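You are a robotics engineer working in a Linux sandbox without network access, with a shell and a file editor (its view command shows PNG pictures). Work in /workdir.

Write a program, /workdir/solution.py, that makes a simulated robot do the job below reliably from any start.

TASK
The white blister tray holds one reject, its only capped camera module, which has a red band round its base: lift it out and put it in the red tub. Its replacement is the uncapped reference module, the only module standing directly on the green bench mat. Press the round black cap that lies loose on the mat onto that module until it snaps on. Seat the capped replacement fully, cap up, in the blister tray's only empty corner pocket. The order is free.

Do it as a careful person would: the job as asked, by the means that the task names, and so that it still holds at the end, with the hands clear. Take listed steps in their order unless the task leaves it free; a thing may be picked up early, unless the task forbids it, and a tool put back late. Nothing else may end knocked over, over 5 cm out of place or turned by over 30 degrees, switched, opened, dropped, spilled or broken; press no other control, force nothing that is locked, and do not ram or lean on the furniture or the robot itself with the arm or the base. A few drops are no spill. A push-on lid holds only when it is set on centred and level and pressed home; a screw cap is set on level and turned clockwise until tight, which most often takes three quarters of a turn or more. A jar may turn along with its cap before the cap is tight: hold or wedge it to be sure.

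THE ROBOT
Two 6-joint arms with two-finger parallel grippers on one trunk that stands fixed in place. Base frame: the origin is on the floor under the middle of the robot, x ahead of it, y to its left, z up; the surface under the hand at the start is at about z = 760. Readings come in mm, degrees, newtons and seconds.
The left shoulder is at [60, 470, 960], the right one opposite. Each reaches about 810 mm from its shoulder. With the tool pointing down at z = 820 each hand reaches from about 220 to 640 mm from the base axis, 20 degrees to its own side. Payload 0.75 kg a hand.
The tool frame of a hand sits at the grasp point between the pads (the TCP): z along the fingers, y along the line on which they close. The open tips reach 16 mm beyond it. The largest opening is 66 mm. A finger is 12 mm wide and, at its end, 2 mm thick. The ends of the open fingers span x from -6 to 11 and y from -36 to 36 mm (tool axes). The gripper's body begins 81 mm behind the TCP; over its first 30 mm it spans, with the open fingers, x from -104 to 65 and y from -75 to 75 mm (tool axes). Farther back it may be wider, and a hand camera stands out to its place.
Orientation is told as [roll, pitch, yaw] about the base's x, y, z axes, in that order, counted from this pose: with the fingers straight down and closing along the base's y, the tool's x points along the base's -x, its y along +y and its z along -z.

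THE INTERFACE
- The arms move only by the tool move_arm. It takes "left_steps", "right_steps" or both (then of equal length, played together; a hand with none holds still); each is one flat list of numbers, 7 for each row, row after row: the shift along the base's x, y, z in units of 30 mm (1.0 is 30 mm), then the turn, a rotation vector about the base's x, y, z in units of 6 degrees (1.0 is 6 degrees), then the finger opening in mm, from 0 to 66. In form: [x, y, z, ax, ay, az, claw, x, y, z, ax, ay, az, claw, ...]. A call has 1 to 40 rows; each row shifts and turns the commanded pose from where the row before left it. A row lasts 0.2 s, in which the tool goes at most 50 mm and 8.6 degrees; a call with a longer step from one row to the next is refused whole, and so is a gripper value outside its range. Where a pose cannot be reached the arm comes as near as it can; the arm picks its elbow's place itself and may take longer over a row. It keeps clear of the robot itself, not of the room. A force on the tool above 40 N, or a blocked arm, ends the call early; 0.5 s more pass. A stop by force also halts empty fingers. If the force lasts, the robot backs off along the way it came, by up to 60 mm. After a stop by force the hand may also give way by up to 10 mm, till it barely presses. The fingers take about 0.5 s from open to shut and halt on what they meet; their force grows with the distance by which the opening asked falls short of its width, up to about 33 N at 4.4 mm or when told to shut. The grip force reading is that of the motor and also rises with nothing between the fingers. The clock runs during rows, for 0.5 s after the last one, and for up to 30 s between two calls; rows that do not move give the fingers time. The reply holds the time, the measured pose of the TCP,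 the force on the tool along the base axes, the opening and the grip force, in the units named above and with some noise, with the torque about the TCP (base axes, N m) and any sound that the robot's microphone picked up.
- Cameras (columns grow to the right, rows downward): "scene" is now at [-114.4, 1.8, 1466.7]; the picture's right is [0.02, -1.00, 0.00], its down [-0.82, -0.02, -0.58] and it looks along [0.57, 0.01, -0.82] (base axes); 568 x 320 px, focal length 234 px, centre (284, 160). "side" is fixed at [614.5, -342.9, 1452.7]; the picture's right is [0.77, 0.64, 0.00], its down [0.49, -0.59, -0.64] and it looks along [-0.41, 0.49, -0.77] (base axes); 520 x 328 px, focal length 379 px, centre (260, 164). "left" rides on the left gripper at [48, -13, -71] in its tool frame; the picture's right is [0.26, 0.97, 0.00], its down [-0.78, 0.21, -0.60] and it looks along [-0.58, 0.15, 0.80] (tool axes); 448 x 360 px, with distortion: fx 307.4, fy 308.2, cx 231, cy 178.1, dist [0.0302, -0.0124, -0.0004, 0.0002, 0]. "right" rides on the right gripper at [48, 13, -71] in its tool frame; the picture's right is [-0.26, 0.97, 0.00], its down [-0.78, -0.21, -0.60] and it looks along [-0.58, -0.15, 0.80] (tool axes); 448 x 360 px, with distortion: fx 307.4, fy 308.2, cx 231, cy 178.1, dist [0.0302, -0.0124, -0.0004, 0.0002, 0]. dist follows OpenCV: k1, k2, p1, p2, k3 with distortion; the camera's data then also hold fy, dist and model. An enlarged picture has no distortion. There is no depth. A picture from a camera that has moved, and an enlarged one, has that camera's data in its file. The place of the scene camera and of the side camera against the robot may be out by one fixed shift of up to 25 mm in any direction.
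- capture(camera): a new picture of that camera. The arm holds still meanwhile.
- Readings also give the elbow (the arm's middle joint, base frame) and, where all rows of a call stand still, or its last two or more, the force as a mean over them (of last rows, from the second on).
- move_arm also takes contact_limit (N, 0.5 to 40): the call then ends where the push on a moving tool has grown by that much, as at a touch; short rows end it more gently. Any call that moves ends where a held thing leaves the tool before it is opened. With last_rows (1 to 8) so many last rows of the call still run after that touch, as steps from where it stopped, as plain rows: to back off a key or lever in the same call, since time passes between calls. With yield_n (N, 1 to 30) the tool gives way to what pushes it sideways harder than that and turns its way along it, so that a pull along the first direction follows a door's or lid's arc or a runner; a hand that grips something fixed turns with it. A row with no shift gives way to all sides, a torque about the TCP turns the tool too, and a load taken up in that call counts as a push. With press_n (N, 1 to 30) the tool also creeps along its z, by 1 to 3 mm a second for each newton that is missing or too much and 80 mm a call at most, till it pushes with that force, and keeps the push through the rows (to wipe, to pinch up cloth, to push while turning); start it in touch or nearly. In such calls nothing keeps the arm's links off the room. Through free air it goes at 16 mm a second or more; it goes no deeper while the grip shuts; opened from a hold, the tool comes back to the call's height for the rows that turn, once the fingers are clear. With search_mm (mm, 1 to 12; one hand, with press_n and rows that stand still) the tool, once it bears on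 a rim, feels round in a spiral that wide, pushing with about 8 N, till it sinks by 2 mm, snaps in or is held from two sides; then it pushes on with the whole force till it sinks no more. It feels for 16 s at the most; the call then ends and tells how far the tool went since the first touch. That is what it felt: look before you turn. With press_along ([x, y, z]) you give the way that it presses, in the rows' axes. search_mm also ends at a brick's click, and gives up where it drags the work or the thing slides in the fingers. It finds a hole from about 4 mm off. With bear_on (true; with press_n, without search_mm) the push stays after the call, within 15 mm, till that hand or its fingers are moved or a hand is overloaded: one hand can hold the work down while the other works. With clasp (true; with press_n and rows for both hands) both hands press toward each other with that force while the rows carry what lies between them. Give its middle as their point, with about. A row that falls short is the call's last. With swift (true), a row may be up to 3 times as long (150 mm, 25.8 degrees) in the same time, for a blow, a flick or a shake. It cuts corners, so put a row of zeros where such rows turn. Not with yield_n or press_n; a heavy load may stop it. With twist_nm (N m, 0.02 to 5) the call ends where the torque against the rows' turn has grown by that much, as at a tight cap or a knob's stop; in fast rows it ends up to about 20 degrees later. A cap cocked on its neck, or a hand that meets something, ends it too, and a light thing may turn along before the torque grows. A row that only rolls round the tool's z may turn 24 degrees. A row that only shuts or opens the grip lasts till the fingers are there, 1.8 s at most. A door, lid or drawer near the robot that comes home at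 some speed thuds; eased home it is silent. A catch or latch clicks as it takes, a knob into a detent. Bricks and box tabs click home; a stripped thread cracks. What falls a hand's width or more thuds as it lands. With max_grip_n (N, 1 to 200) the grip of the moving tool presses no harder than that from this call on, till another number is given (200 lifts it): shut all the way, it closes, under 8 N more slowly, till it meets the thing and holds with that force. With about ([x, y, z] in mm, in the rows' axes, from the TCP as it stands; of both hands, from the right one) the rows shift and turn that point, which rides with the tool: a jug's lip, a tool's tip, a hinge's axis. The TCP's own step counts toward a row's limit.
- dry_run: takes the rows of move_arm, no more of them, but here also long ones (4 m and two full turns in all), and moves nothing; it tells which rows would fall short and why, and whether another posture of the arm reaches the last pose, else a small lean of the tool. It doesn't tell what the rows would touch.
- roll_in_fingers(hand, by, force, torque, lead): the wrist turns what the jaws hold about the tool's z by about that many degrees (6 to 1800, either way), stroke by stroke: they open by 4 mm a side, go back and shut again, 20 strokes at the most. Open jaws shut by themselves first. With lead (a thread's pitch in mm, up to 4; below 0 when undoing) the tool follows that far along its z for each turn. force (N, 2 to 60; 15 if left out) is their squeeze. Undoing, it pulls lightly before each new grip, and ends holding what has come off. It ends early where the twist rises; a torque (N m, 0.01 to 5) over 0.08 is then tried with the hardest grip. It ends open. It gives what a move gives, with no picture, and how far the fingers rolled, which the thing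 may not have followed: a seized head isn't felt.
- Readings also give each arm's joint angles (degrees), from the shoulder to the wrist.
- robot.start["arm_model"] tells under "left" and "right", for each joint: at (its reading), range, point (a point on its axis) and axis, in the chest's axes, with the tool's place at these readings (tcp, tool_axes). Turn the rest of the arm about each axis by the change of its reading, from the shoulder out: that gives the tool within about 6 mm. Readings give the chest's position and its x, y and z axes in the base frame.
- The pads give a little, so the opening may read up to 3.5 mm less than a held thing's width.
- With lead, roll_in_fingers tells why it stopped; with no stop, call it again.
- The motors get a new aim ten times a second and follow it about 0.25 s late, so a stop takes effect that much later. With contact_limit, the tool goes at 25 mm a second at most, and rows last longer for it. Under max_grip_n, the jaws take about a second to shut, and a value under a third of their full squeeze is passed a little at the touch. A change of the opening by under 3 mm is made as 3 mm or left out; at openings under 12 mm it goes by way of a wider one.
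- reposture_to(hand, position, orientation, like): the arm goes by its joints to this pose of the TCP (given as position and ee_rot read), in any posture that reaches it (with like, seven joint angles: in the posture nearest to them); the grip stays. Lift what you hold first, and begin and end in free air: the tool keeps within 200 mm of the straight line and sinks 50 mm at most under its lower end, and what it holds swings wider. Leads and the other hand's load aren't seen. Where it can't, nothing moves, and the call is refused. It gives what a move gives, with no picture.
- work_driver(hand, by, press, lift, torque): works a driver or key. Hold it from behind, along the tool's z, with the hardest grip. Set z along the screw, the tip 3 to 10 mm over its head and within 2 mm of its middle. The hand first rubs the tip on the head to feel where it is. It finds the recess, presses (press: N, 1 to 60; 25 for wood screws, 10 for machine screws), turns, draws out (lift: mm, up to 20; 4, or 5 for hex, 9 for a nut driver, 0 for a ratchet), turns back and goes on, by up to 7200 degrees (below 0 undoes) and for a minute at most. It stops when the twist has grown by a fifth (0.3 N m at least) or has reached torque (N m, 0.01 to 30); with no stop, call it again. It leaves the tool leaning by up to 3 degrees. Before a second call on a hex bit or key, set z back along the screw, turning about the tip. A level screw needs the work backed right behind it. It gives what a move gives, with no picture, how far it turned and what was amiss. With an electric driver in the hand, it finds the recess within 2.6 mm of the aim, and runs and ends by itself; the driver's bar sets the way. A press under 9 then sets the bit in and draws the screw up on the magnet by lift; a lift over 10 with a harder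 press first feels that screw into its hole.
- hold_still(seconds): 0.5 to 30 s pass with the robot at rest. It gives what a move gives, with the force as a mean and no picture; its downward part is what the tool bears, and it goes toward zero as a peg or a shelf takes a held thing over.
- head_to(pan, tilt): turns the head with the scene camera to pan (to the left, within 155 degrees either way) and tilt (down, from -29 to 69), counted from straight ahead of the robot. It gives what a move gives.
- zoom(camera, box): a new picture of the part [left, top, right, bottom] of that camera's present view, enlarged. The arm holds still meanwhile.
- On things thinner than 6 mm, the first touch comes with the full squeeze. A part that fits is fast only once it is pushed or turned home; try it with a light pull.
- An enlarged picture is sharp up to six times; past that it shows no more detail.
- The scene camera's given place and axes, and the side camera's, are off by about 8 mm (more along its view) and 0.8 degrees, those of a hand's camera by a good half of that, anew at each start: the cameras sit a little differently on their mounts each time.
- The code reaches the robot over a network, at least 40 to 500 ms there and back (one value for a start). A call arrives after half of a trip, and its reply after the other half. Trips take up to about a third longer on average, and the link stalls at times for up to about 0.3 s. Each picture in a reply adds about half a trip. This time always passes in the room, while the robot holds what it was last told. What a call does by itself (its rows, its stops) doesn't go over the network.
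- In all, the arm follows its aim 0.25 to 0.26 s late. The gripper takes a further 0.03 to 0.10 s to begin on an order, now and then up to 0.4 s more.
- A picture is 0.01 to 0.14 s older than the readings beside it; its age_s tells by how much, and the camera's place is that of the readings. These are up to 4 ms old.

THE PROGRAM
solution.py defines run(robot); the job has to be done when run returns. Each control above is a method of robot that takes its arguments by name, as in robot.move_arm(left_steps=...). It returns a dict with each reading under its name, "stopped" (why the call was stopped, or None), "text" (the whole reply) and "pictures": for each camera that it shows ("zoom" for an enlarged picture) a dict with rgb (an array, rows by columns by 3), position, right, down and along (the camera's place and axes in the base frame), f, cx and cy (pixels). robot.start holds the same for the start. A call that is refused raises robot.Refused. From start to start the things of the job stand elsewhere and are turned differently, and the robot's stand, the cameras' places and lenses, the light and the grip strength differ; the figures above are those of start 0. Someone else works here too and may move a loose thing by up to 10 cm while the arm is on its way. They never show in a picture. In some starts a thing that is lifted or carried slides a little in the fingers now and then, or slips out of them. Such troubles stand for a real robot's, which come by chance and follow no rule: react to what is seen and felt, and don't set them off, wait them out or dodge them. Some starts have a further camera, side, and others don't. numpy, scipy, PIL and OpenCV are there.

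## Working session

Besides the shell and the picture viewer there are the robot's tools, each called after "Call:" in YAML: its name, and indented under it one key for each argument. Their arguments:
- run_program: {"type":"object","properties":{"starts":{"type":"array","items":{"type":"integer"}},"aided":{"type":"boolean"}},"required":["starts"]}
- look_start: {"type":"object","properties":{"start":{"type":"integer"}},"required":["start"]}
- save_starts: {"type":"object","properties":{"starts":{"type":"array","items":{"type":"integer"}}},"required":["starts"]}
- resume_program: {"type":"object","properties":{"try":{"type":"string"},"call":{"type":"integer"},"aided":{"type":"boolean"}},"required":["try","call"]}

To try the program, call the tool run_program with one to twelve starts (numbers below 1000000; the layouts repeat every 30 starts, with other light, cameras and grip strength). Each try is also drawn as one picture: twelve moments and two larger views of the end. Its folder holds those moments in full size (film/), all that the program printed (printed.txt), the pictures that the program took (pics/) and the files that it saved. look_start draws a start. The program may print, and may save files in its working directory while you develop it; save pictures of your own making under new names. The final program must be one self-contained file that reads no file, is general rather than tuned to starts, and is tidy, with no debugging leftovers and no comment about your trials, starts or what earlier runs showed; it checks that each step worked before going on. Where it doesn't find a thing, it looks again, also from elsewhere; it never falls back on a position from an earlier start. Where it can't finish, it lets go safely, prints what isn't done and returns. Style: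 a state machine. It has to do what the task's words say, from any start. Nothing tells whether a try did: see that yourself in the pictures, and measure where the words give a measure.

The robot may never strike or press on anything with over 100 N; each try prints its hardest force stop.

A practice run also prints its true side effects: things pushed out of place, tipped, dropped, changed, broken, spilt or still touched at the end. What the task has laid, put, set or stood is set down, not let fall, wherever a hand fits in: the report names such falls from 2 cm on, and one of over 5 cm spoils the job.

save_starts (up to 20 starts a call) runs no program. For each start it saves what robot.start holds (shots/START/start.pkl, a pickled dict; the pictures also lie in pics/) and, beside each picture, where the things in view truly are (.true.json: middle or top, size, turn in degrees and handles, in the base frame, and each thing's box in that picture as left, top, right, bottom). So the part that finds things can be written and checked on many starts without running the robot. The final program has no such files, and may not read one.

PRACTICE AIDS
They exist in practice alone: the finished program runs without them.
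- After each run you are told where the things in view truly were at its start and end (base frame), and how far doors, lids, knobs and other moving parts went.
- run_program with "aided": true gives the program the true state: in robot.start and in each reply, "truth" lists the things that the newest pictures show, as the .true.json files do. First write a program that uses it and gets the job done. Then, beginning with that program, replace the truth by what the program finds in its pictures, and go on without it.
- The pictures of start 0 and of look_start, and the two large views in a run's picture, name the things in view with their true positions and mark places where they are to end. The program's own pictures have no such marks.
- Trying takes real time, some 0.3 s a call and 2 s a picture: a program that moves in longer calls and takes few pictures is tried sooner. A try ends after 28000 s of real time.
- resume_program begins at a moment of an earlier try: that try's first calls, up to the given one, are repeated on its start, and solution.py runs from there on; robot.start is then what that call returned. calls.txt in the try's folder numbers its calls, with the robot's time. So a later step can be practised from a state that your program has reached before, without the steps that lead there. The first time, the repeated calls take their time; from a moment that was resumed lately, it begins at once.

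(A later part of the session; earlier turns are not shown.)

```bash
cd /workdir; cat src/60_survey.py src/80_plan.py
```

```text
# ---------------------------------------------------------------------------
# The survey with the head camera
# ---------------------------------------------------------------------------

WORK_MIDDLE = np.array([430.0, 30.0, BENCH_Z])
FARTHEST = 650.0
HEAD_AIMS = [(0, 50), (14, 46), (-14, 54)]


@dataclass
class Thing:
    foot: np.ndarray
    shape: Shape = None     # if it is seen to stand upright
    seen: bool = True       # or else it is only a place to look at


def within(box, size, points, margin=0.0):
    return (np.abs(box.to_local(points)[..., :2]) < size / 2 + margin).all(-1)


class Survey:
    """What the head camera shows of the tray, the tub and loose parts of the given shapes,
    with the mat at BENCH_Z."""

    def __init__(self, robot, aim, shapes, first):
        self.robot, self.lift = robot, 0.0
        robot.head_to(pan=aim[0], tilt=aim[1])
        self.whole = View(robot.capture(camera="scene")["pictures"]["scene"])
        self.tray, self.pockets = self.see_tray(first.tray.yaw if first else 0.0)
        area = self.look(WORK_MIDDLE, 240).without([self.tray.to_world(box_corners(TRAY_SIZE + 3, -TRAY_HEIGHT))])
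        self.tub = find_tub(area, Pose(WORK_MIDDLE), 330, 0.1)
        self.ground = Ground(area, WORK_MIDDLE + UP * 8, 400)
        if not self.ground.mat.any():
            raise OutOfSight("the mat is not in sight")
        self.mat_edge = np.percentile(self.ground.points[self.ground.mat][:, 0], 1)
        self.clutter = self.see_clutter()
        spots = [spot for spot in self.ground.small_things()
                 if self.mat_edge < spot[0] < FARTHEST and not self.in_tub(spot) and self.ground.is_solid(spot)]
        self.things = self.identify(spots[:6], shapes)
        self.things += [Thing(at_height(spot, BENCH_Z)) for spot in self.ground.small_things(True) if self.in_tub(spot)]
        for spot in self.pockets.darkened(first.pockets)[:3] if first else ():
            self.things.append(Thing(at_height(spot, BENCH_Z)))
        print("survey", self.tray.origin, self.tub and self.tub.origin, *[f'{t.shape and t.shape.name}{t.foot[:2].round().astype(int)}' for t in self.things])  #dbg

    def look(self, point, radius):
        box = self.whole.box_round(point - UP * self.lift, radius)
        view = View(self.robot.zoom(camera="scene", box=box)["pictures"]["zoom"])
        return view.placed(view.pose.moved(UP * self.lift))

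    def see_tray(self, usual_yaw):
        top, whole = WORK_MIDDLE + UP * TRAY_HEIGHT, self.whole
        for _ in range(3):
            rough, _ = rough_tray(whole, top, 340, range(-90, 90, 6))
            view = self.look(rough.origin, 175)
            for yaw in (rough.yaw, rough.yaw + 90):
                yaw = usual_yaw + (yaw - usual_yaw + 90) % 180 - 90
                tray, share = find_tray(view, Pose(rough.origin, yawed(yaw)), 70, 0.3)
                if share > 0.7:
                    self.lift = top[2] - tray.origin[2]
                    return Pose(at_height(tray.origin, top[2]), yawed(tray.yaw)), TrayPicture(view, tray)
            whole = whole.without([rough.to_world(box_corners(TRAY_SIZE * 0.8, 0))])
        raise OutOfSight("the blister tray is not in sight")

    def see_clutter(self):
        """Where other things stand on the bench."""
        points = self.ground.points
        other = (self.ground.share(self.ground.mat, 20) < 0.15) & (points[..., 0] > self.mat_edge + 60)
        return other & ~self.at_tray(points, 20) & ~self.in_tub(points, 30)

    def identify(self, spots, shapes):
        """The things at the spots. Each shape in turn goes to the one that it fits best."""
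        things, views = [Thing(at_height(spot, BENCH_Z)) for spot in spots], [self.look(spot, 30) for spot in spots]
        for shape in shapes:
            fits = [(k, *fit_part(view, shape.standing, Pose(spot - shape.middle), 9, 0, 0.3))
                    for k, (spot, view) in enumerate(zip(spots, views)) if things[k].shape is None]
            k, pose, share = max(fits, key=lambda fit: fit[2], default=(0, None, 0.0))
            print("  identify", shape.name, [(spots[f[0]][:2], round(f[2], 2)) for f in fits])  #dbg
            if share > (0.45 if shape is MODULE else 0.62):
                things[k] = Thing(slid_to_height(views[k], pose.origin, BENCH_Z), shape)
        return things

    def shows_seated(self, pocket):
        """Whether a capped module stands on the floor of a pocket."""
        if self.pockets.is_empty(pocket):
            return False
        floor = self.pocket_floor(pocket)
        view = self.look(floor + UP * 18, 30)
        pose, share = fit_part(view, CAPPED.standing, Pose(floor), 6, 0, 0.3)
        top = slid_to_height(view, pose.to_world(UP * CAPPED.height), floor[2] + CAPPED.height)
        print("  seated?", pocket, round(share, 2), top - floor)  #dbg
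        return share > 0.55 and flat_distance(top, floor) < 3.5

    def pocket_floor(self, pocket):
        return self.tray.to_world(pocket_centre(*pocket) - UP * POCKET_DEPTH)

    def at_tray(self, points, margin=0.0):
        return within(self.tray, TRAY_SIZE, points, margin)

    def in_tub(self, points, margin=0.0):
        return within(self.tub, TUB_SIZE, points, margin) if self.tub else np.zeros(points.shape[:-1], bool)

    def over_clutter(self, points):
        cells = ((points - self.ground.points[0, 0])[:, :2] / self.ground.step).astype(int)
        return self.clutter[tuple(np.clip(cells, 0, len(self.clutter) - 1).T)]

    def obstacles(self, *places):
        """Boxes (pose of the foot, size, height) round all but the things at the places, the first of
        which is where the hand is to work."""
        boxes = [(Pose(thing.foot), np.full(2, 24.0), 23.0) for thing in self.things
                 if all(flat_distance(thing.foot, place) > 18 for place in places) and not self.at_tray(thing.foot)]
        if not self.at_tray(places[0]):
            foot = self.tray.moved(-UP * TRAY_HEIGHT)
            boxes += [(foot, TRAY_SIZE, TRAY_HEIGHT), (foot, TRAY_SIZE - 22, CAPPED.height)]
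        for axis, side in itertools.product((0, 1), (-1, 1)) if self.tub else ():
            out = np.eye(3)[axis]
            boxes.append((self.tub.carry(Pose(out * side * TUB_SIZE[axis] / 2)), np.where(out[:2], 2.0, TUB_SIZE), TUB_HEIGHT))
        return boxes

    def free_spots(self):
        """Places with bare mat all round, well away from the bench's edge."""
        clear = (self.ground.share(self.ground.mat, 55) > 0.985) & (self.ground.points[..., 0] > self.mat_edge + 80)
        return self.ground.points[::14, ::14][clear[::14, ::14]] - UP * 8


# ---------------------------------------------------------------------------
# Choosing the hand and its stance
# ---------------------------------------------------------------------------

TILTS = range(12, 41, 4)                        # for fitting parts together
YAW_OFFSETS = (0, -15, 15, -30, 30, -45, 45, -60, 60)
LEANS = range(-26, 31, 8)                       # for moving and turning parts
WIDE_OFFSETS = (0, -30, 30, -60, 60, -90, 90)
MOST_RIGHTING = 54.0                            # degrees by the wrist; the rest is done by rolling
EASY_COST = 4.0

FINGER_POINTS = np.concatenate([np.linspace(corners[k], corners[k + 4], 12)
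                                for corners in finger_solids(APPROACH_OPENING) for k in range(4)])
SIGHT_POINTS = np.linspace(TIP + (14, 0, 6), (48, 0, -71), 12)
BODY_POINTS = np.array([(x, y, -81) for x in (-104, -62, -20, 22, 65) for y in range(-75, 76, 30)]
                       + [(62, y, -58) for y in (-30, 0, 30)])


@dataclass
class Route:
    cost: float = np.inf
    hand: Hand = None
    start: Stance = None
    end: Stance = None


def cheapest(routes):
    return min(routes, key=lambda route: route.cost, default=Route())


def strain(hand, stance):
    """How awkward a stance is for the arm: near full stretch, or with the wrist nearly straight or at its stop."""
    bearing = hand.bearing(stance.place)
    base = hand.kin.home[0] + hand.kin.axes[0, 2] * (bearing - hand.bearing(hand.kin.tcp))
    cost = 0.0
    for height in (20, 90):
        pose = Pose(stance.place + UP * height - stance.axes @ TIP, stance.axes)
        q = hand.kin.inverse(pose, (base, 35, 100, 0, 45, stance.yaw - bearing))
        if q is None or q[4] < 6 or (q < hand.kin.low + 8).any() or (q > hand.kin.high - 8).any():
            return np.inf
        cost += (max(0.0, 62 - q[2]) / 12) ** 2 + (max(0.0, 18 - q[4]) / 8) ** 2
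    return cost


def crowding(stance, obstacles, survey):
    """How near the hand comes to the obstacles, and how low its body hangs over other things on the bench."""
    points = (np.concatenate([BODY_POINTS, FINGER_POINTS, SIGHT_POINTS]) - TIP) @ stance.axes.T + stance.place + UP * 4
    body = points[:len(BODY_POINTS)]
    cost = (np.max(BENCH_Z + 105 - body[survey.over_clutter(body), 2], initial=0.0) / 14) ** 2
    for box, size, height in obstacles:
        local = box.to_local(points)
        gaps = np.c_[np.abs(local[:, :2]) - size / 2, local[:, 2] - height]
        gap, body_gap = gaps.max(1).min(), (gaps[:len(body)] - (15, 15, 0)).max(1).min()
        cost += (max(0.0, 10 - gap) / 8) ** 2 + 8 * (gap < 0.5) + (max(0.0, 20 - body_gap) / 6) ** 2
    return cost


def best_stance(hand, places, tilt, survey):
    """Cost and stance for working at the first of the places with that tilt."""
    obstacles, best = survey.obstacles(*places), (np.inf, None)
    for offset in YAW_OFFSETS:
        stance = Stance(places[0], hand.bearing(places[0]) + offset, tilt)
        cost = (offset / 30) ** 2 + crowding(stance, obstacles, survey)
        if cost < best[0]:
            best = min(best, (cost + strain(hand, stance), stance), key=lambda choice: choice[0])
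    return best


def upright_route(hands, start, end, survey):
    """The easiest way for one hand to carry a part upright and to fit it at the end."""
    routes = []
    for hand, tilt in itertools.product(hands, TILTS):
        if max(hand.reach(start), hand.reach(end)) < 740:
            (first_cost, first), (last_cost, last) = (best_stance(hand, places, tilt, survey) for places in ([start], [end, start]))
            routes.append(Route(first_cost + last_cost + ((tilt - 20) / 12) ** 2, hand, first, last))
    return cheapest(routes)


def free_route(hand, start, up, ends, survey, righting):
    """The easiest way to take a part whose axis is `up` and to leave it at one of the ends.
    `righting` is the cost of each degree by which it then leans more than it need."""
    def rated(places, offsets):
        obstacles = survey.obstacles(*places)
        for offset, tilt in itertools.product(offsets, LEANS):
            stance = Stance(places[0], hand.bearing(places[0]) + offset, tilt)
            cost = (offset / 70) ** 2 + ((tilt - 16) / 40) ** 2 + crowding(stance, obstacles, survey) + strain(hand, stance)
            yield cost, offset, stance

    offsets, unavoidable = WIDE_OFFSETS, max(0.0, angle_between(up, UP) - MOST_RIGHTING)
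    if math.hypot(up[0], up[1]) > 0.26:
        heading = math.degrees(math.atan2(up[1], up[0])) - hand.bearing(start)
        offsets = [offset for offset in (wrapped(heading), wrapped(heading + 180)) if abs(offset) < 135]
    lasts = [last for end in ends for last in rated([end, start], WIDE_OFFSETS)]
    routes = []
    for first_cost, first_offset, first in rated([start], offsets):
        lean = math.degrees(math.atan2(up @ yawed(first.yaw)[:, 0], up[2])) + first.tilt
        for last_cost, last_offset, last in lasts:
            if abs(last_offset - first_offset) <= 95:
                excess = max(0.0, abs(wrapped(lean - last.tilt)) - unavoidable)
                routes.append(Route(first_cost + last_cost + righting * excess, hand, first, last))
    return cheapest(routes)


def handy_spots(hands, start, survey):
    """A few free spots that the hands reach with ease, not far from the start."""
    def effort(spot):
        return max(abs(hand.reach(spot) - 470) for hand in hands) + 0.15 * flat_distance(spot, start)

    return sorted(survey.free_spots(), key=effort)[:12:4]


def route_aside(hand, start, up, survey):
    """The way to stand a part on open ground, as nearly upright as the hand can turn it."""
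    return free_route(hand, start, up, handy_spots([hand], start, survey), survey, 0.25)


def nearest(hands, place):
    return min(hands, key=lambda hand: hand.reach(place))


def plan_route(hands, start, end, survey):
    """The route to the end, or to a free spot from where it is reached more easily. Tells which of the two it is."""
    best = direct = upright_route(hands, start, end, survey)
    total, giver, taker = direct.cost, nearest(hands, start), nearest(hands, end)
    for spot in handy_spots([giver, taker], start, survey) if direct.cost > EASY_COST else ():
        first = free_route(giver, start, UP, [spot], survey, 0.25)
        cost = first.cost + upright_route(hands, spot, end, survey).cost + 3
        if cost < total:
            best, total = first, cost
    return best, best is direct
```

```bash
cd /workdir; cat src/70_hand.py
```

```text
# ---------------------------------------------------------------------------
# What a hand can do
# ---------------------------------------------------------------------------

CARRY_HEIGHT = 46.0
APPROACH_OPENING = 38.0
HALF_TIP = 5.08             # half the width of a fingertip
LIGHT_GRIP, HOLDING_GRIP, HARDEST_GRIP = 5.0, 12.0, 200.0
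ENTRY_DEPTH = 3.4
ENTRY_ATTEMPTS = 9
CAP_LEAN = 8.0


@dataclass
class Stance:
    """How the tool stands at a place on the bench."""
    place: np.ndarray
    yaw: float
    tilt: float

    @property
    def axes(self):
        return tool_pose(self.yaw, self.tilt)


@dataclass
class Load:
    """What a hand holds, and how things stood as it took hold."""
    shape: Shape
    pose: Pose          # from the hand's camera
    stance: Stance
    axes: np.ndarray    # of the tool
    level: np.ndarray   # the part's axis, which is the mat's normal if it stood upright
    ground: float       # the height of its lowest point


def is_within(part, mouth, depth, lean=9.0):
    """Whether a part has gone into a mouth by that depth, and leans no more than so many degrees."""
    x, y, z = mouth.to_local(part.origin)
    return z < -depth and math.hypot(x, y) < 3.5 and angle_between(part.up, mouth.up) < lean


def grip_height(shape, pose):
    """Where along its axis a part is gripped: near the end that is uppermost."""
    if pose.up[2] < -0.35:
        return 2.8 if shape is CAP else 5.2
    return 4.7 if shape is CAP else shape.height - 6.3


class Hand(Arm):
    """An arm that steers by its camera. Its poses are as read from the motors, so they are
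    a little off, but the fingers and the things that they go to are off alike."""

    def __init__(self, robot, side):
        super().__init__(robot, side)
        self.sign = 1 if side == "left" else -1
        self.calibrated = False
        self.shift = np.zeros(3)    # from where the survey has a thing to where this hand sees it
        self.load = None

    # Places and ways

    @property
    def camera(self):
        return self.camera_at(self.tool).pose

    @property
    def held(self):
        return self.camera.carry(self.load.pose)

    def reach(self, point):
        return flat_distance(point, self.kin.shoulder)

    def bearing(self, point):
        return math.degrees(math.atan2(*(point - self.kin.shoulder)[1::-1]))

    def slant(self, point):
        """The way in for each mm of descent, along which none of the big joints turns back."""
        return yawed(self.bearing(point)) @ np.array([0.45, 0.2, -1.0])

    def park(self):
        """Goes out of the head camera's sight, and unwinds the wrist if it has flipped over."""
        yaw = -25 * self.sign
        rest = Pose((250, 380 * self.sign, 980), tool_pose(yaw, 0))
        if abs(self.q[3]) > 100:
            self.rise(max(0.0, BENCH_Z + 150 - self.tool.origin[2]))
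            self.read(self.robot.reposture_to(hand=self.side, position=rest.origin.tolist(), orientation=[0, 0, yaw],
                                              like=self.robot.start[self.side + "_joint angles"]))
            self.command = self.q.copy()
        if np.linalg.norm(rest.origin - self.tool.origin) > 35:
            self.go(rest, within=30, pace=35)

    def rise(self, height):
        self.go(self.tool.moved(UP * height), within=12, pace=12)

    def face(self, point, axes, distance):
        """Goes to where the camera has the point in view, clear of the fingers."""
        camera = self.camera_at(Pose((0, 0, 0), axes)).pose
        sight = unit(camera.carry(self.fingers).to_world(TIP + (18, 0, 0)) - camera.origin)
        self.go(Pose(point - camera.origin - sight * distance, axes), within=12)

    def turned_to(self, stance):
        """The tool's axes for a stance, and the axis that the load then has."""
        spin = stance.axes @ self.load.stance.axes.T
        return spin @ self.load.axes, spin @ self.load.level

    def over(self, point, axes, height):
        """The tool's pose that has the load's underside at a height above the ground at a point."""
        load = Pose((0, 0, 0), axes).carry(self.tool.relative(self.held))
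        return Pose(at_height(point, self.load.ground + height) - self.load.shape.underside(load), axes)

    def hover(self, point, axes, short):
        """Carries the load, low over the bench, to so many mm short of a point."""
        self.go(self.over(point - yawed(self.bearing(point)) @ (short, 10, 0), axes, CARRY_HEIGHT), within=8, pace=16)

    def aimed(self, handle, target, turning):
        """The tool's pose that brings a handle, which rides with it, onto a target."""
        spin = swing(handle.up, target.up) if turning else np.eye(3)
        return Pose(target.origin + spin @ (self.tool.origin - handle.origin), spin @ self.tool.axes)

    def close_in(self, handle, target, measure, heights):
        """Brings a handle down the slant toward a target, through the heights. `measure` looks
        afresh and gives both their poses; the last ones are returned."""
        way = self.slant(target.origin)
        self.go(self.aimed(handle, target, True).moved(-way * 40))
        self.go(self.aimed(*measure(), True).moved(-way * 29), within=8, pace=8)
        for height in heights:
            self.advance(self.aimed(*measure(), False).origin - way * height)
        return measure()

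    # Seeing

    def past_hand(self, view):
        """The picture less what the fingers and their load cover."""
        fingers = view.pose.carry(self.fingers)
        solids = [fingers.to_world(corners) for corners in finger_solids(self.width)]
        if self.load:
            solids.append(view.pose.carry(self.load.pose).to_world(self.load.shape.hull * (1.08, 1.08, 1)))
        return view.without(solids)

    def wide_view(self):
        view = self.look()
        if not self.calibrated:
            fingers, share = fit_fingers(view, view.pose.carry(self.mount), self.width)
            print(self.side, "fingers", round(share, 2), self.mount.relative(view.pose.relative(fingers)).origin)  #dbg
            if share > 0.7:
                self.fingers, self.calibrated = view.pose.relative(fingers), True
        return self.past_hand(view)

    def seek(self, place, axes, finder, name, short=26):
        """Looks at a place of the survey, then round it, until the finder has a pose."""
        expected = place + self.shift
        outward = yawed(self.bearing(place))[:, 0]
        for distance, beyond in ((230, 0), (290, -70), (290, 70)):
            try:
                if self.load:
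                    self.hover(expected, axes, short - beyond / 3)
                else:
                    self.face(expected + UP * 8 + outward * beyond, axes, distance)
            except OutOfReach:
                continue
            view = self.wide_view()
            found = finder(view, expected) if self.calibrated else None
            if found is not None:
                return found
        raise OutOfSight(f"the {self.side} hand does not see the {name}")

    def spot_tray(self, view, tray, place):
        """The tray as this hand sees it, or None; the shift is noted for a place on it."""
        pose, share = find_tray(view, tray.moved(self.shift), 60, 3.0)
        print("  tray", pose.origin, pose.up, recounted.scores, round(share, 2))  #dbg
        if share < 0.58:
            return None
        self.note_shift(place, pose.to_world(tray.to_local(place)))
        return pose

    def seek_part(self, shape, thing, axes, survey, up=UP):
        """The pose of a part at or near a thing of the survey. An empty hand finds it however it lies."""
        at_tray, in_tub = survey.at_tray(thing.foot, 20), thing.seen and survey.in_tub(thing.foot)

        def finder(view, expected):
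            if at_tray:
                tray = self.spot_tray(view, survey.tray, thing.foot)
                if tray is None:
                    return None
                spots, level = [tray.to_world(survey.tray.to_local(thing.foot)) + UP * 12], tray.axes
            else:
                ground, level = Ground(view, expected + UP * 8, 60 if in_tub else 150), swing(UP, up)
                spots = [spot for spot in ground.small_things(in_tub) if not survey.at_tray(spot - self.shift, -5)]
                spots.sort(key=lambda spot: flat_distance(spot, expected) - 80 * ground.is_solid(spot))
            for spot in spots[:3]:
                near = self.past_hand(self.look(spot, 33))
                pose = find_standing(near, shape, spot, level)
                if pose is None and not self.load:
                    pose = find_fallen(near, shape, spot, at_tray)
                if pose is not None:
                    return pose
            return None

        pose = self.seek(thing.foot, axes, finder, shape.name)
        if thing.shape and stands(pose) and not at_tray:
            self.note_shift(thing.foot, shape.underside(pose))
        return pose

    def seek_tub(self, tub, axes):
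        """The tub's foot. Where it is not as the survey had it, a second look has to agree."""
        def finder(view, expected):
            return find_tub(view, Pose(at_height(expected, self.load.ground), tub.axes), 130, 6.0)

        for _ in range(4):
            seen = self.seek(tub.origin, axes, finder, "tub", 48)
            if flat_distance(seen.origin, tub.origin + self.shift) < 18:
                return seen
            tub = Pose(seen.origin - self.shift, yawed(seen.yaw))
        raise OutOfSight("the looks at the tub do not agree")

    def note_shift(self, surveyed, seen):
        if flat_distance(surveyed + self.shift, seen) < 50:
            self.shift = seen - surveyed

    def see_load(self, view=None):
        """Fits an upright load again, since it may slide in the fingers."""
        view = view or self.look(self.held.to_world(self.load.shape.middle), 26)
        pose = track(view, self.load.shape.standing, view.pose.carry(self.load.pose), 3.0, (-7, 0, 7))
        if pose is None:
            raise OutOfSight(f"the {self.load.shape.name} is not seen in the {self.side} hand")
        self.load.pose = view.pose.relative(pose)
        return pose

    def bears_module(self):
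        """Whether the reference module hangs under the cap that is held; the load is noted accordingly."""
        view = self.look(self.held.to_world(UP * (self.load.shape.height - 14)), 28)
        top = self.see_load(view).carry(Pose(UP * self.load.shape.height))
        module = top.carry(Pose(-UP * CAPPED.height))
        share = fit_edges(view, seen_by(view, band_edges), module, (1.0, 0.7, 0.5), 0.3, 1.0, 6.0)[1]
        print("  band", round(share, 2), "grip", self.fingers.relative(view.pose.relative(top.carry(Pose(-UP * CAP.height)))).origin, round(angle_between(top.up, self.load.level)), self.width)  #dbg
        self.load.shape = REPLACEMENT if share > 0.35 else CAP
        self.load.pose = view.pose.relative(top.carry(Pose(-UP * self.load.shape.height)))
        return self.load.shape is REPLACEMENT

    # Taking and leaving

    def take(self, shape, pose, stance, sunk):
        """Takes hold of a part, which may be sunk in a pocket by so many mm, and lifts it."""
        upright, grip = stands(pose), Pose(UP * grip_height(shape, pose))
        room = min(4.7 if abs(pose.up[2]) > 0.9 else 7.0, (pose.to_world(grip.origin) - shape.underside(pose))[2] - sunk - 0.5)
        tilt = math.radians(abs(stance.tilt))
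        x, _, z = stance.axes.T @ (UP if upright else pose.up)
        pinch = Pose(TIP - UP * max(1.0, (room - HALF_TIP * math.sin(tilt)) / math.cos(tilt)), turn((0, math.atan2(x, z), 0)))

        def measure():
            nonlocal pose
            view = self.look(pose.to_world(shape.middle), 30)
            if upright:
                pose = track(view, shape.standing, pose, 2.0)
            else:
                pose = track(self.past_hand(view), shape.edges_for(pose), pose, 4.0, least=0.38)
            if pose is None:
                raise OutOfSight(f"the {shape.name} is no longer where it was")
            print("  take", self.camera.carry(self.fingers).to_local(pose.carry(grip).origin) - pinch.origin, pose.up, track.share)  #dbg
            return self.camera.carry(self.fingers).carry(pinch), pose.carry(grip)

        self.opening = APPROACH_OPENING
        handle, target = self.close_in(self.camera.carry(self.fingers).carry(pinch), pose.carry(grip), measure, (20, 10))
        for _ in range(2):
            self.advance(self.aimed(handle, target, False).origin)
            handle, target = measure()
            miss = np.abs(self.tool.axes.T @ (target.origin - handle.origin))
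            if (miss < (2.5, 4, 1.5)).all() or miss.max() > 7:
                break
        if not (miss < (4, 5, 3.5)).all():
            raise Setback(f"the fingers do not get round the {shape.name}")
        load = Load(shape, self.camera.relative(pose), stance, self.tool.axes, pose.up, shape.underside(pose)[2])
        self.set_opening(0, max_grip_n=HOLDING_GRIP)
        self.set_opening(0)
        self.load = load
        self.check_hold()
        self.rise(CARRY_HEIGHT)
        self.check_hold()

    def check_hold(self):
        if not 17 < self.width < 29:
            raise Setback(f"the {self.side} fingers are {self.width:.0f} mm apart, which is no part's width")

    def lower_until_borne(self, up, most):
        """Goes down in short steps until the tool no longer follows. Tells whether it came to rest."""
        last_step, least_push = np.inf, np.inf
        for _ in range(int(most / 3.5) + 2):
            before = self.tool.origin[2]
            self.sink(-up * 3.5)
            step, push = before - self.tool.origin[2], self.force[2]
            print("  lower", round(step, 1), self.force)  #dbg
            if step + last_step < 3.2 or (step < 2.8 and push > least_push + 3.2):
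                return True
            last_step, least_push = step, min(least_push, push)
        return False

    def roll_upright(self):
        """Rolls a load that rests on its edge over on to its foot. It pivots between the fingers."""
        part, axle = self.held, self.camera.carry(self.fingers).to_world(TIP - UP * 3)
        way, hull = -unit(part.up * (1, 1, 0)), part.to_world(self.load.shape.hull) - axle
        angles = np.radians(np.arange(0, angle_between(part.up, UP) - 15, 12))
        heights = np.array([-(hull @ turn(np.cross(UP, way) * angle).T)[:, 2].min() for angle in angles])
        shifts = np.outer(np.cumsum(heights) * math.radians(12) * 1.4, way) + np.outer(heights - heights[0] - 3, UP)
        print("  roll", round(angle_between(part.up, UP)), way, heights)  #dbg
        self.set_opening(0, max_grip_n=LIGHT_GRIP)
        self.travel([self.tool.moved(shift) for shift in shifts], 4)

    def set_down(self, point, axes, upright):
        """Sets the load on the mat or on the tub's floor, whose height is known roughly."""
        goal, way = self.over(point, axes, 0), self.slant(point)
        self.go(goal.moved(-way * CARRY_HEIGHT), within=8, pace=16)
        self.travel([goal.moved(-way * 24)], 8)
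        self.advance(goal.origin - way * 9)
        if self.tool.origin[2] > goal.origin[2] + 18:
            raise Setback("something is in the way where the load was to be set down")
        if not self.lower_until_borne(UP, 40):
            raise Setback("nothing bears the load where it was to be set down")
        if upright and angle_between(self.held.up, UP) > 35:
            self.roll_upright()
        self.let_go()

    def let_go(self):
        self.load = None
        self.set_opening(APPROACH_OPENING)
        self.rise(CARRY_HEIGHT + 12)

    # Fitting together

    def enter(self, measure, aim, lean):
        """Leads the load a little way into a mouth, so gently that a miss does no harm. Its leading edge
        is raised by `lean` degrees. Returns by how much the tool missed its last step, or None if it
        was not lined up for that step."""
        def leaning():
            load, mouth = measure()
            back = turn(unit(np.cross(UP, self.slant(mouth.origin))) * math.radians(lean))
            return Pose(load.origin, back @ load.axes), mouth

        load, mouth = self.close_in(*leaning(), leaning, (20, 11, 5))
        gap = mouth.origin + aim - load.origin
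        height = -gap @ mouth.up
        outward, sideways, _ = yawed(self.bearing(mouth.origin)).T @ (gap + height * mouth.up) / max(height, 1.0)
        if not (0.05 < outward < 0.95 and -0.1 < sideways < 0.65):
            return None
        goal = self.tool.origin + gap * (1 + ENTRY_DEPTH / max(height, 1.0))
        self.advance(goal)
        return self.tool.origin - goal

    def insert(self, measure, go_home, lean):
        """Tries again and again to enter a mouth and to go home in it, and tells whether that worked.
        `measure` gives the poses of the load and of the mouth."""
        for attempt in range(ENTRY_ATTEMPTS):
            miss = self.enter(measure, yawed(137.5 * attempt)[:, 0] * 0.2 * math.sqrt(attempt), lean)
            if miss is not None and miss[2] < 1.8:
                with contextlib.suppress(OutOfSight):
                    load, mouth = measure()
                    if is_within(load, mouth, 0.8, 9 + lean) and go_home(load, mouth):
                        return True
            self.rise(26)
        return False

    def push(self, way, forces):
        """Presses along a way with one force after the other until something snaps, then eases off.
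        Tells whether it heard the snap."""
        self.set_opening(0, max_grip_n=HARDEST_GRIP)
        start, rest, snapped = self.q.copy(), self.command.copy(), False
        for force in forces:
            self.play(list(np.linspace(self.command, self.lean(rest + self.q - start, way * force), 4)[[1, 2, 3, 3]]))
            snapped = "heard: snap" in self.reply["text"]
            print("  push", force, self.tool.origin, self.force, snapped)  #dbg
            if snapped:
                break
        self.play(list(np.linspace(self.command, self.q, 6)[1:]))
        return snapped
```

```bash
cd /workdir; cat src/90_job.py; ls src; cat tools/build.py
```

```text
# ---------------------------------------------------------------------------
# The job
# ---------------------------------------------------------------------------

class State(enum.Enum):
    SURVEY = enum.auto()
    PICK_UP = enum.auto()
    PRESS_CAP = enum.auto()
    SEAT = enum.auto()
    DISCARD = enum.auto()
    SET_ASIDE = enum.auto()
    RECOVER = enum.auto()
    LET_GO = enum.auto()
    FINISH = enum.auto()
    DONE = enum.auto()


AFTER_SETBACK = {State.SURVEY: State.SURVEY, State.RECOVER: State.LET_GO, State.LET_GO: State.SURVEY}
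MOST_SURVEYS = 28
CRAMPED_COST = 18.0


class Job:
    """Caps the replacement, seats it and discards the reject. Every carry starts from a new survey,
    which also shows whether the one before has worked."""

    def __init__(self, robot):
        self.robot = robot
        self.hands = [Hand(robot, side) for side in ("left", "right")]
        self.survey = self.first_survey = None
        self.surveys = self.blind_surveys = 0
        self.goal_pocket = self.reject_pocket = self.module = None
        self.shape = self.thing = self.route = self.delivery = None
        self.lost_at, self.searched = None, []
        self.snapped = self.seated = self.discarded = False

    @property
    def hand(self):
        return self.route.hand

    def run(self):
        steps = {State.SURVEY: self.look_over, State.PICK_UP: self.pick_up, State.PRESS_CAP: self.press_cap,
                 State.SEAT: self.seat, State.DISCARD: self.discard, State.SET_ASIDE: self.set_aside,
                 State.RECOVER: self.recover, State.LET_GO: self.let_go, State.FINISH: self.finish}
        state = State.SURVEY
        while state is not State.DONE:
            print(f"== {state.name} t={max(h.reply['time'] for h in self.hands):.0f}"); self.robot.tag = state.name  #dbg
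            try:
                state = steps[state]()
            except (Setback, self.robot.Refused) as trouble:
                print(f"{state.name}: {trouble}")
                self.blind_surveys += state is State.SURVEY
                state = AFTER_SETBACK.get(state, State.RECOVER)

    # Looking over the bench and choosing the next carry

    def look_over(self):
        self.surveys += 1
        if self.surveys > MOST_SURVEYS:
            return State.FINISH
        for hand in self.hands:
            hand.park()
        aim = HEAD_AIMS[self.blind_surveys % len(HEAD_AIMS)]
        self.survey = survey = Survey(self.robot, aim, [CAPPED] if self.snapped else [CAP, MODULE], self.first_survey)
        if self.first_survey is None:
            self.read_tray()
        if not self.snapped:
            return self.plan_capping()
        self.discarded = self.seated and any(survey.in_tub(thing.foot) for thing in survey.things)
        if self.discarded or not self.seated:
            self.seated = survey.shows_seated(self.goal_pocket)
        if not self.seated:
            return self.carry(CAPPED, self.whereabouts(CAPPED, survey.things), survey.pocket_floor(self.goal_pocket), State.SEAT)
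        return State.FINISH if self.discarded else self.plan_discarding()

    def read_tray(self):
        pockets = self.survey.pockets
        corners = [corner for corner in itertools.product((0, ROWS - 1), (0, COLUMNS - 1)) if pockets.is_empty(corner)]
        filled = sorted((pocket for pocket in np.ndindex(ROWS, COLUMNS) if not pockets.is_empty(pocket)), key=pockets.cap_grey)
        print("  greys", [round(float(pockets.cap_grey(p)), 2) for p in filled[-3:]])  #dbg
        capped = next((pocket for pocket in filled[:-4:-1] if self.survey.shows_seated(pocket)), None)
        if len(corners) != 1 or capped is None:
            raise OutOfSight("the tray does not show one empty corner and a capped module")
        self.first_survey, self.goal_pocket, self.reject_pocket = self.survey, corners[0], capped

    def whereabouts(self, shape, things):
        """The likeliest place of a part that a hand has not yet searched in vain."""
        unclear = [thing for thing in things if thing.shape is None]
        guesses = [self.survey.tub.origin] if self.survey.tub else []
        if self.lost_at is not None:
            unclear.sort(key=lambda thing: flat_distance(thing.foot, self.lost_at))
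            guesses.insert(0, self.lost_at)
        for thing in [thing for thing in things if thing.shape is shape] + unclear + [Thing(place, seen=False) for place in guesses]:
            if all(flat_distance(thing.foot, place) > 15 for place in self.searched):
                return thing
        self.searched = []
        raise OutOfSight(f"the {shape.name} is not in sight")

    def plan_capping(self):
        things = self.survey.things
        module = next((thing for thing in things if thing.shape is MODULE), None)
        if module is None and self.lost_at is not None and self.module:
            module = self.module    # the cap may lie on it or in front of it
        elif module is None:
            return self.clear_away(self.whereabouts(MODULE, things))
        elif self.lost_at is None and upright_route(self.hands, module.foot, module.foot, self.survey).cost > CRAMPED_COST:
            return self.clear_away(module)
        self.module = module
        return self.carry(CAP, self.whereabouts(CAP, things), module.foot, State.PRESS_CAP)

    def plan_discarding(self):
        survey = self.survey
        if survey.tub is None:
            raise OutOfSight("the tub is not in sight")
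        things = [thing for thing in survey.things if flat_distance(thing.foot, survey.pocket_floor(self.goal_pocket)) > 22]
        if not survey.pockets.is_empty(self.reject_pocket):
            things.insert(0, Thing(survey.pocket_floor(self.reject_pocket), CAPPED))
        return self.carry(CAPPED, self.whereabouts(CAPPED, things), survey.tub.origin, State.DISCARD)

    def clear_away(self, module):
        self.shape, self.thing = MODULE, module
        self.follow(route_aside(nearest(self.hands, module.foot), module.foot, UP, self.survey), State.SET_ASIDE)
        return State.PICK_UP

    def carry(self, shape, thing, end, delivery):
        self.shape, self.thing = shape, thing
        route, direct = plan_route(self.hands, thing.foot, end, self.survey)
        self.follow(route, delivery if direct else State.SET_ASIDE)
        return State.PICK_UP

    def follow(self, route, delivery):
        if route.cost == np.inf:
            self.searched.append(self.thing.foot)
            raise Setback(f"no hand can carry the {self.shape.name} from {np.round(self.thing.foot)}")
        self.route, self.delivery = route, delivery
        print("route", route.hand.side, round(route.cost, 1), delivery.name, [(round(route.hand.reach(s.place)), round(s.yaw - route.hand.bearing(s.place)), s.tilt) for s in (route.start, route.end)])  #dbg

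    # Carrying

    def pick_up(self):
        hand, shape, survey = self.hand, self.shape, self.survey
        hand.opening = 66.0
        self.searched.append(self.thing.foot)
        pose, place = self.locate(self.thing)
        if not stands(pose) or flat_distance(place, self.thing.foot) > 25:
            self.follow(*self.replanned(at_height(place, BENCH_Z), pose))
            first, (pose, place) = pose, self.locate(Thing(self.route.start.place))
            if angle_between(first.up, pose.up) > 30 or flat_distance(place, self.route.start.place) > 30:
                raise Setback(f"two looks at the {shape.name} do not agree")
        self.searched = []
        sunk = np.clip(survey.tray.origin[2] - place[2], 0, POCKET_DEPTH) if survey.at_tray(place) else 0.0
        hand.take(shape, pose, self.route.start, sunk)
        self.lost_at = None
        if self.delivery in (State.PRESS_CAP, State.SEAT) and hand.bears_module() != self.snapped:
            self.snapped = not self.snapped
            raise Setback("the cap is fast on the module" if self.snapped else "the cap has come off the module")
        return self.delivery

    def locate(self, thing):
        """The part's pose as the hand sees it, and the place of its underside in the survey."""
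        pose = self.hand.seek_part(self.shape, thing, self.route.start.axes, self.survey)
        place = self.shape.underside(pose) - self.hand.shift
        if flat_distance(place, self.survey.pocket_floor(self.goal_pocket if self.seated else self.reject_pocket)) < 8:
            raise OutOfSight(f"what the hand sees is not the {self.shape.name} that it seeks")
        return pose, place

    def replanned(self, place, pose):
        """Route and delivery for a part that has fallen over, or stands elsewhere than it was thought to."""
        hand, end, survey = self.hand, self.route.end.place, self.survey
        if self.delivery is State.DISCARD:
            route = free_route(hand, place, pose.up, [end], survey, 0.0)
        else:
            route = upright_route([hand], place, end, survey) if stands(pose) else Route()
        if route.cost < 2 * EASY_COST:
            return route, self.delivery
        return route_aside(hand, place, pose.up, survey), State.SET_ASIDE

    def press_cap(self):
        hand = self.hand
        axes, up = hand.turned_to(self.route.end)
        module, level = hand.seek_part(MODULE, self.module, axes, self.survey, up), swing(UP, up)
        frame = yawed(hand.bearing(module.origin))  #dbg

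        def measure():
            nonlocal module
            apart = np.linalg.norm(hand.held.origin - module.origin)
            view = hand.look((hand.held.origin + module.origin) / 2 + UP * 5, 22 + 0.28 * apart)
            cap = hand.see_load(view)
            seen = track(hand.past_hand(view), module_edges, Pose(module.origin, level), 0.5)
            if seen is None:
                raise OutOfSight("the module is no longer where it was")
            module = seen
            print("  press", frame.T @ level @ module.to_local(cap.origin), frame.T @ (cap.up - module.up), track.share, self.robot.rel())  #dbg
            return cap, module.carry(Pose(UP * MODULE_HEIGHT))

        def go_home(cap, top):
            deeper = cap.origin - top.up * (top.to_local(cap.origin)[2] + 5.5)
            hand.travel([hand.aimed(cap, Pose(deeper, top.axes), True)], 5)
            return is_within(*measure(), 3.0)

        hand.set_opening(0, max_grip_n=HARDEST_GRIP)
        if not hand.insert(measure, go_home, CAP_LEAN):
            raise Setback("the cap does not go over the module")
        self.snapped = hand.push(-module.up, (3, 6, 9, 12, 15))
        if not self.snapped:
            print("PRESS_CAP: the cap was not heard to snap on")
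            self.lost_at = self.module.foot
        hand.let_go()
        return State.SURVEY

    def seat(self):
        hand, surveyed, place = self.hand, self.survey.tray, self.route.end.place
        axes, _ = hand.turned_to(self.route.end)
        tray = hand.seek(place, axes, lambda view, _: hand.spot_tray(view, surveyed, place), "tray")
        frame = yawed(hand.bearing(place))  #dbg

        def measure():
            nonlocal tray
            module = hand.see_load()
            seen = track_tray(hand.past_hand(hand.look()), tray)
            if seen is None:
                raise OutOfSight("the tray is no longer where it was")
            tray = seen
            print("  seat", frame.T @ tray.axes @ tray.carry(Pose(pocket_centre(*self.goal_pocket))).to_local(module.origin), frame.T @ (module.up - tray.up), track.share, self.robot.rel("fourth end pocket", "reference module"))  #dbg
            return module, tray.carry(Pose(pocket_centre(*self.goal_pocket)))

        def go_home(_, pocket):
            hand.lower_until_borne(pocket.up, POCKET_DEPTH + 2)
            return is_within(*measure(), POCKET_DEPTH - 2.5)

        if not hand.insert(measure, go_home, 0.0):
            raise Setback("the replacement does not go into the pocket")
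        hand.push(-tray.up, (3,))
        hand.let_go()
        return State.SURVEY

    def discard(self):
        axes, _ = self.hand.turned_to(self.route.end)
        self.hand.set_down(self.hand.seek_tub(self.survey.tub, axes).origin, axes, upright=False)
        return State.SURVEY

    def set_aside(self):
        axes, _ = self.hand.turned_to(self.route.end)
        self.hand.set_down(self.route.end.place + self.hand.shift, axes, upright=True)
        return State.SURVEY

    # After a setback, and at the end

    def recover(self):
        """Stands what is still held on a free spot of the mat."""
        hand = self.hand
        if hand.load:
            hand.set_opening(0)
        if hand.load and hand.width > 15:
            here, stance = hand.tool.origin - hand.shift, hand.load.stance
            ends = [Stance(spot, hand.bearing(spot) + stance.yaw - hand.bearing(stance.place), stance.tilt)
                    for spot in sorted(self.survey.free_spots(), key=lambda spot: flat_distance(spot, here))[:30]]
            self.route.end = min(ends, key=lambda end: strain(hand, end) + flat_distance(end.place, here) / 50, default=stance)
            hand.rise(max(0.0, CARRY_HEIGHT + hand.load.ground - hand.load.shape.underside(hand.held)[2]))
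            return self.set_aside()
        return State.LET_GO

    def let_go(self):
        """Lowers what may still be held, opens the fingers and lifts them clear."""
        hand = self.hand
        if hand.load:
            self.lost_at = at_height(hand.tool.origin - hand.shift, BENCH_Z)
        if hand.load and hand.width > 15:
            with contextlib.suppress(Setback, self.robot.Refused):
                hand.lower_until_borne(UP, CARRY_HEIGHT + 20)
        if hand.load or hand.tool.origin[2] < BENCH_Z + 100:
            hand.let_go()
        return State.SURVEY

    def finish(self):
        for hand in self.hands:
            with contextlib.suppress(Setback, self.robot.Refused):
                hand.park()
        steps = {"the cap is not snapped onto the replacement": self.snapped,
                 "the replacement is not seated in the corner pocket": self.seated,
                 "the reject is not in the tub": self.discarded}
        left = [step for step, done in steps.items() if not done]
        print("Not done: " + "; ".join(left) if left else "The job is done.")
        return State.DONE


def run(robot):
    Job(robot).run()
10_core.py
20_arm.py
30_fit.py
40_models.py
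50_find.py
60_survey.py
70_hand.py
80_plan.py
90_job.py
import sys,glob,re
final=sys.argv[1:]==['final']
parts=sorted(glob.glob('/workdir/src/*.py'))+([] if final else sys.argv[1:])
s=''.join(open(f).read() if i==0 else '\n\n'+open(f).read().lstrip('\n') for i,f in enumerate(parts))
if final: s=''.join(l for l in s.splitlines(True) if not l.rstrip().endswith('#dbg'))
open('/workdir/solution.py','w').write(s)
compile(s,'solution.py','exec')
```

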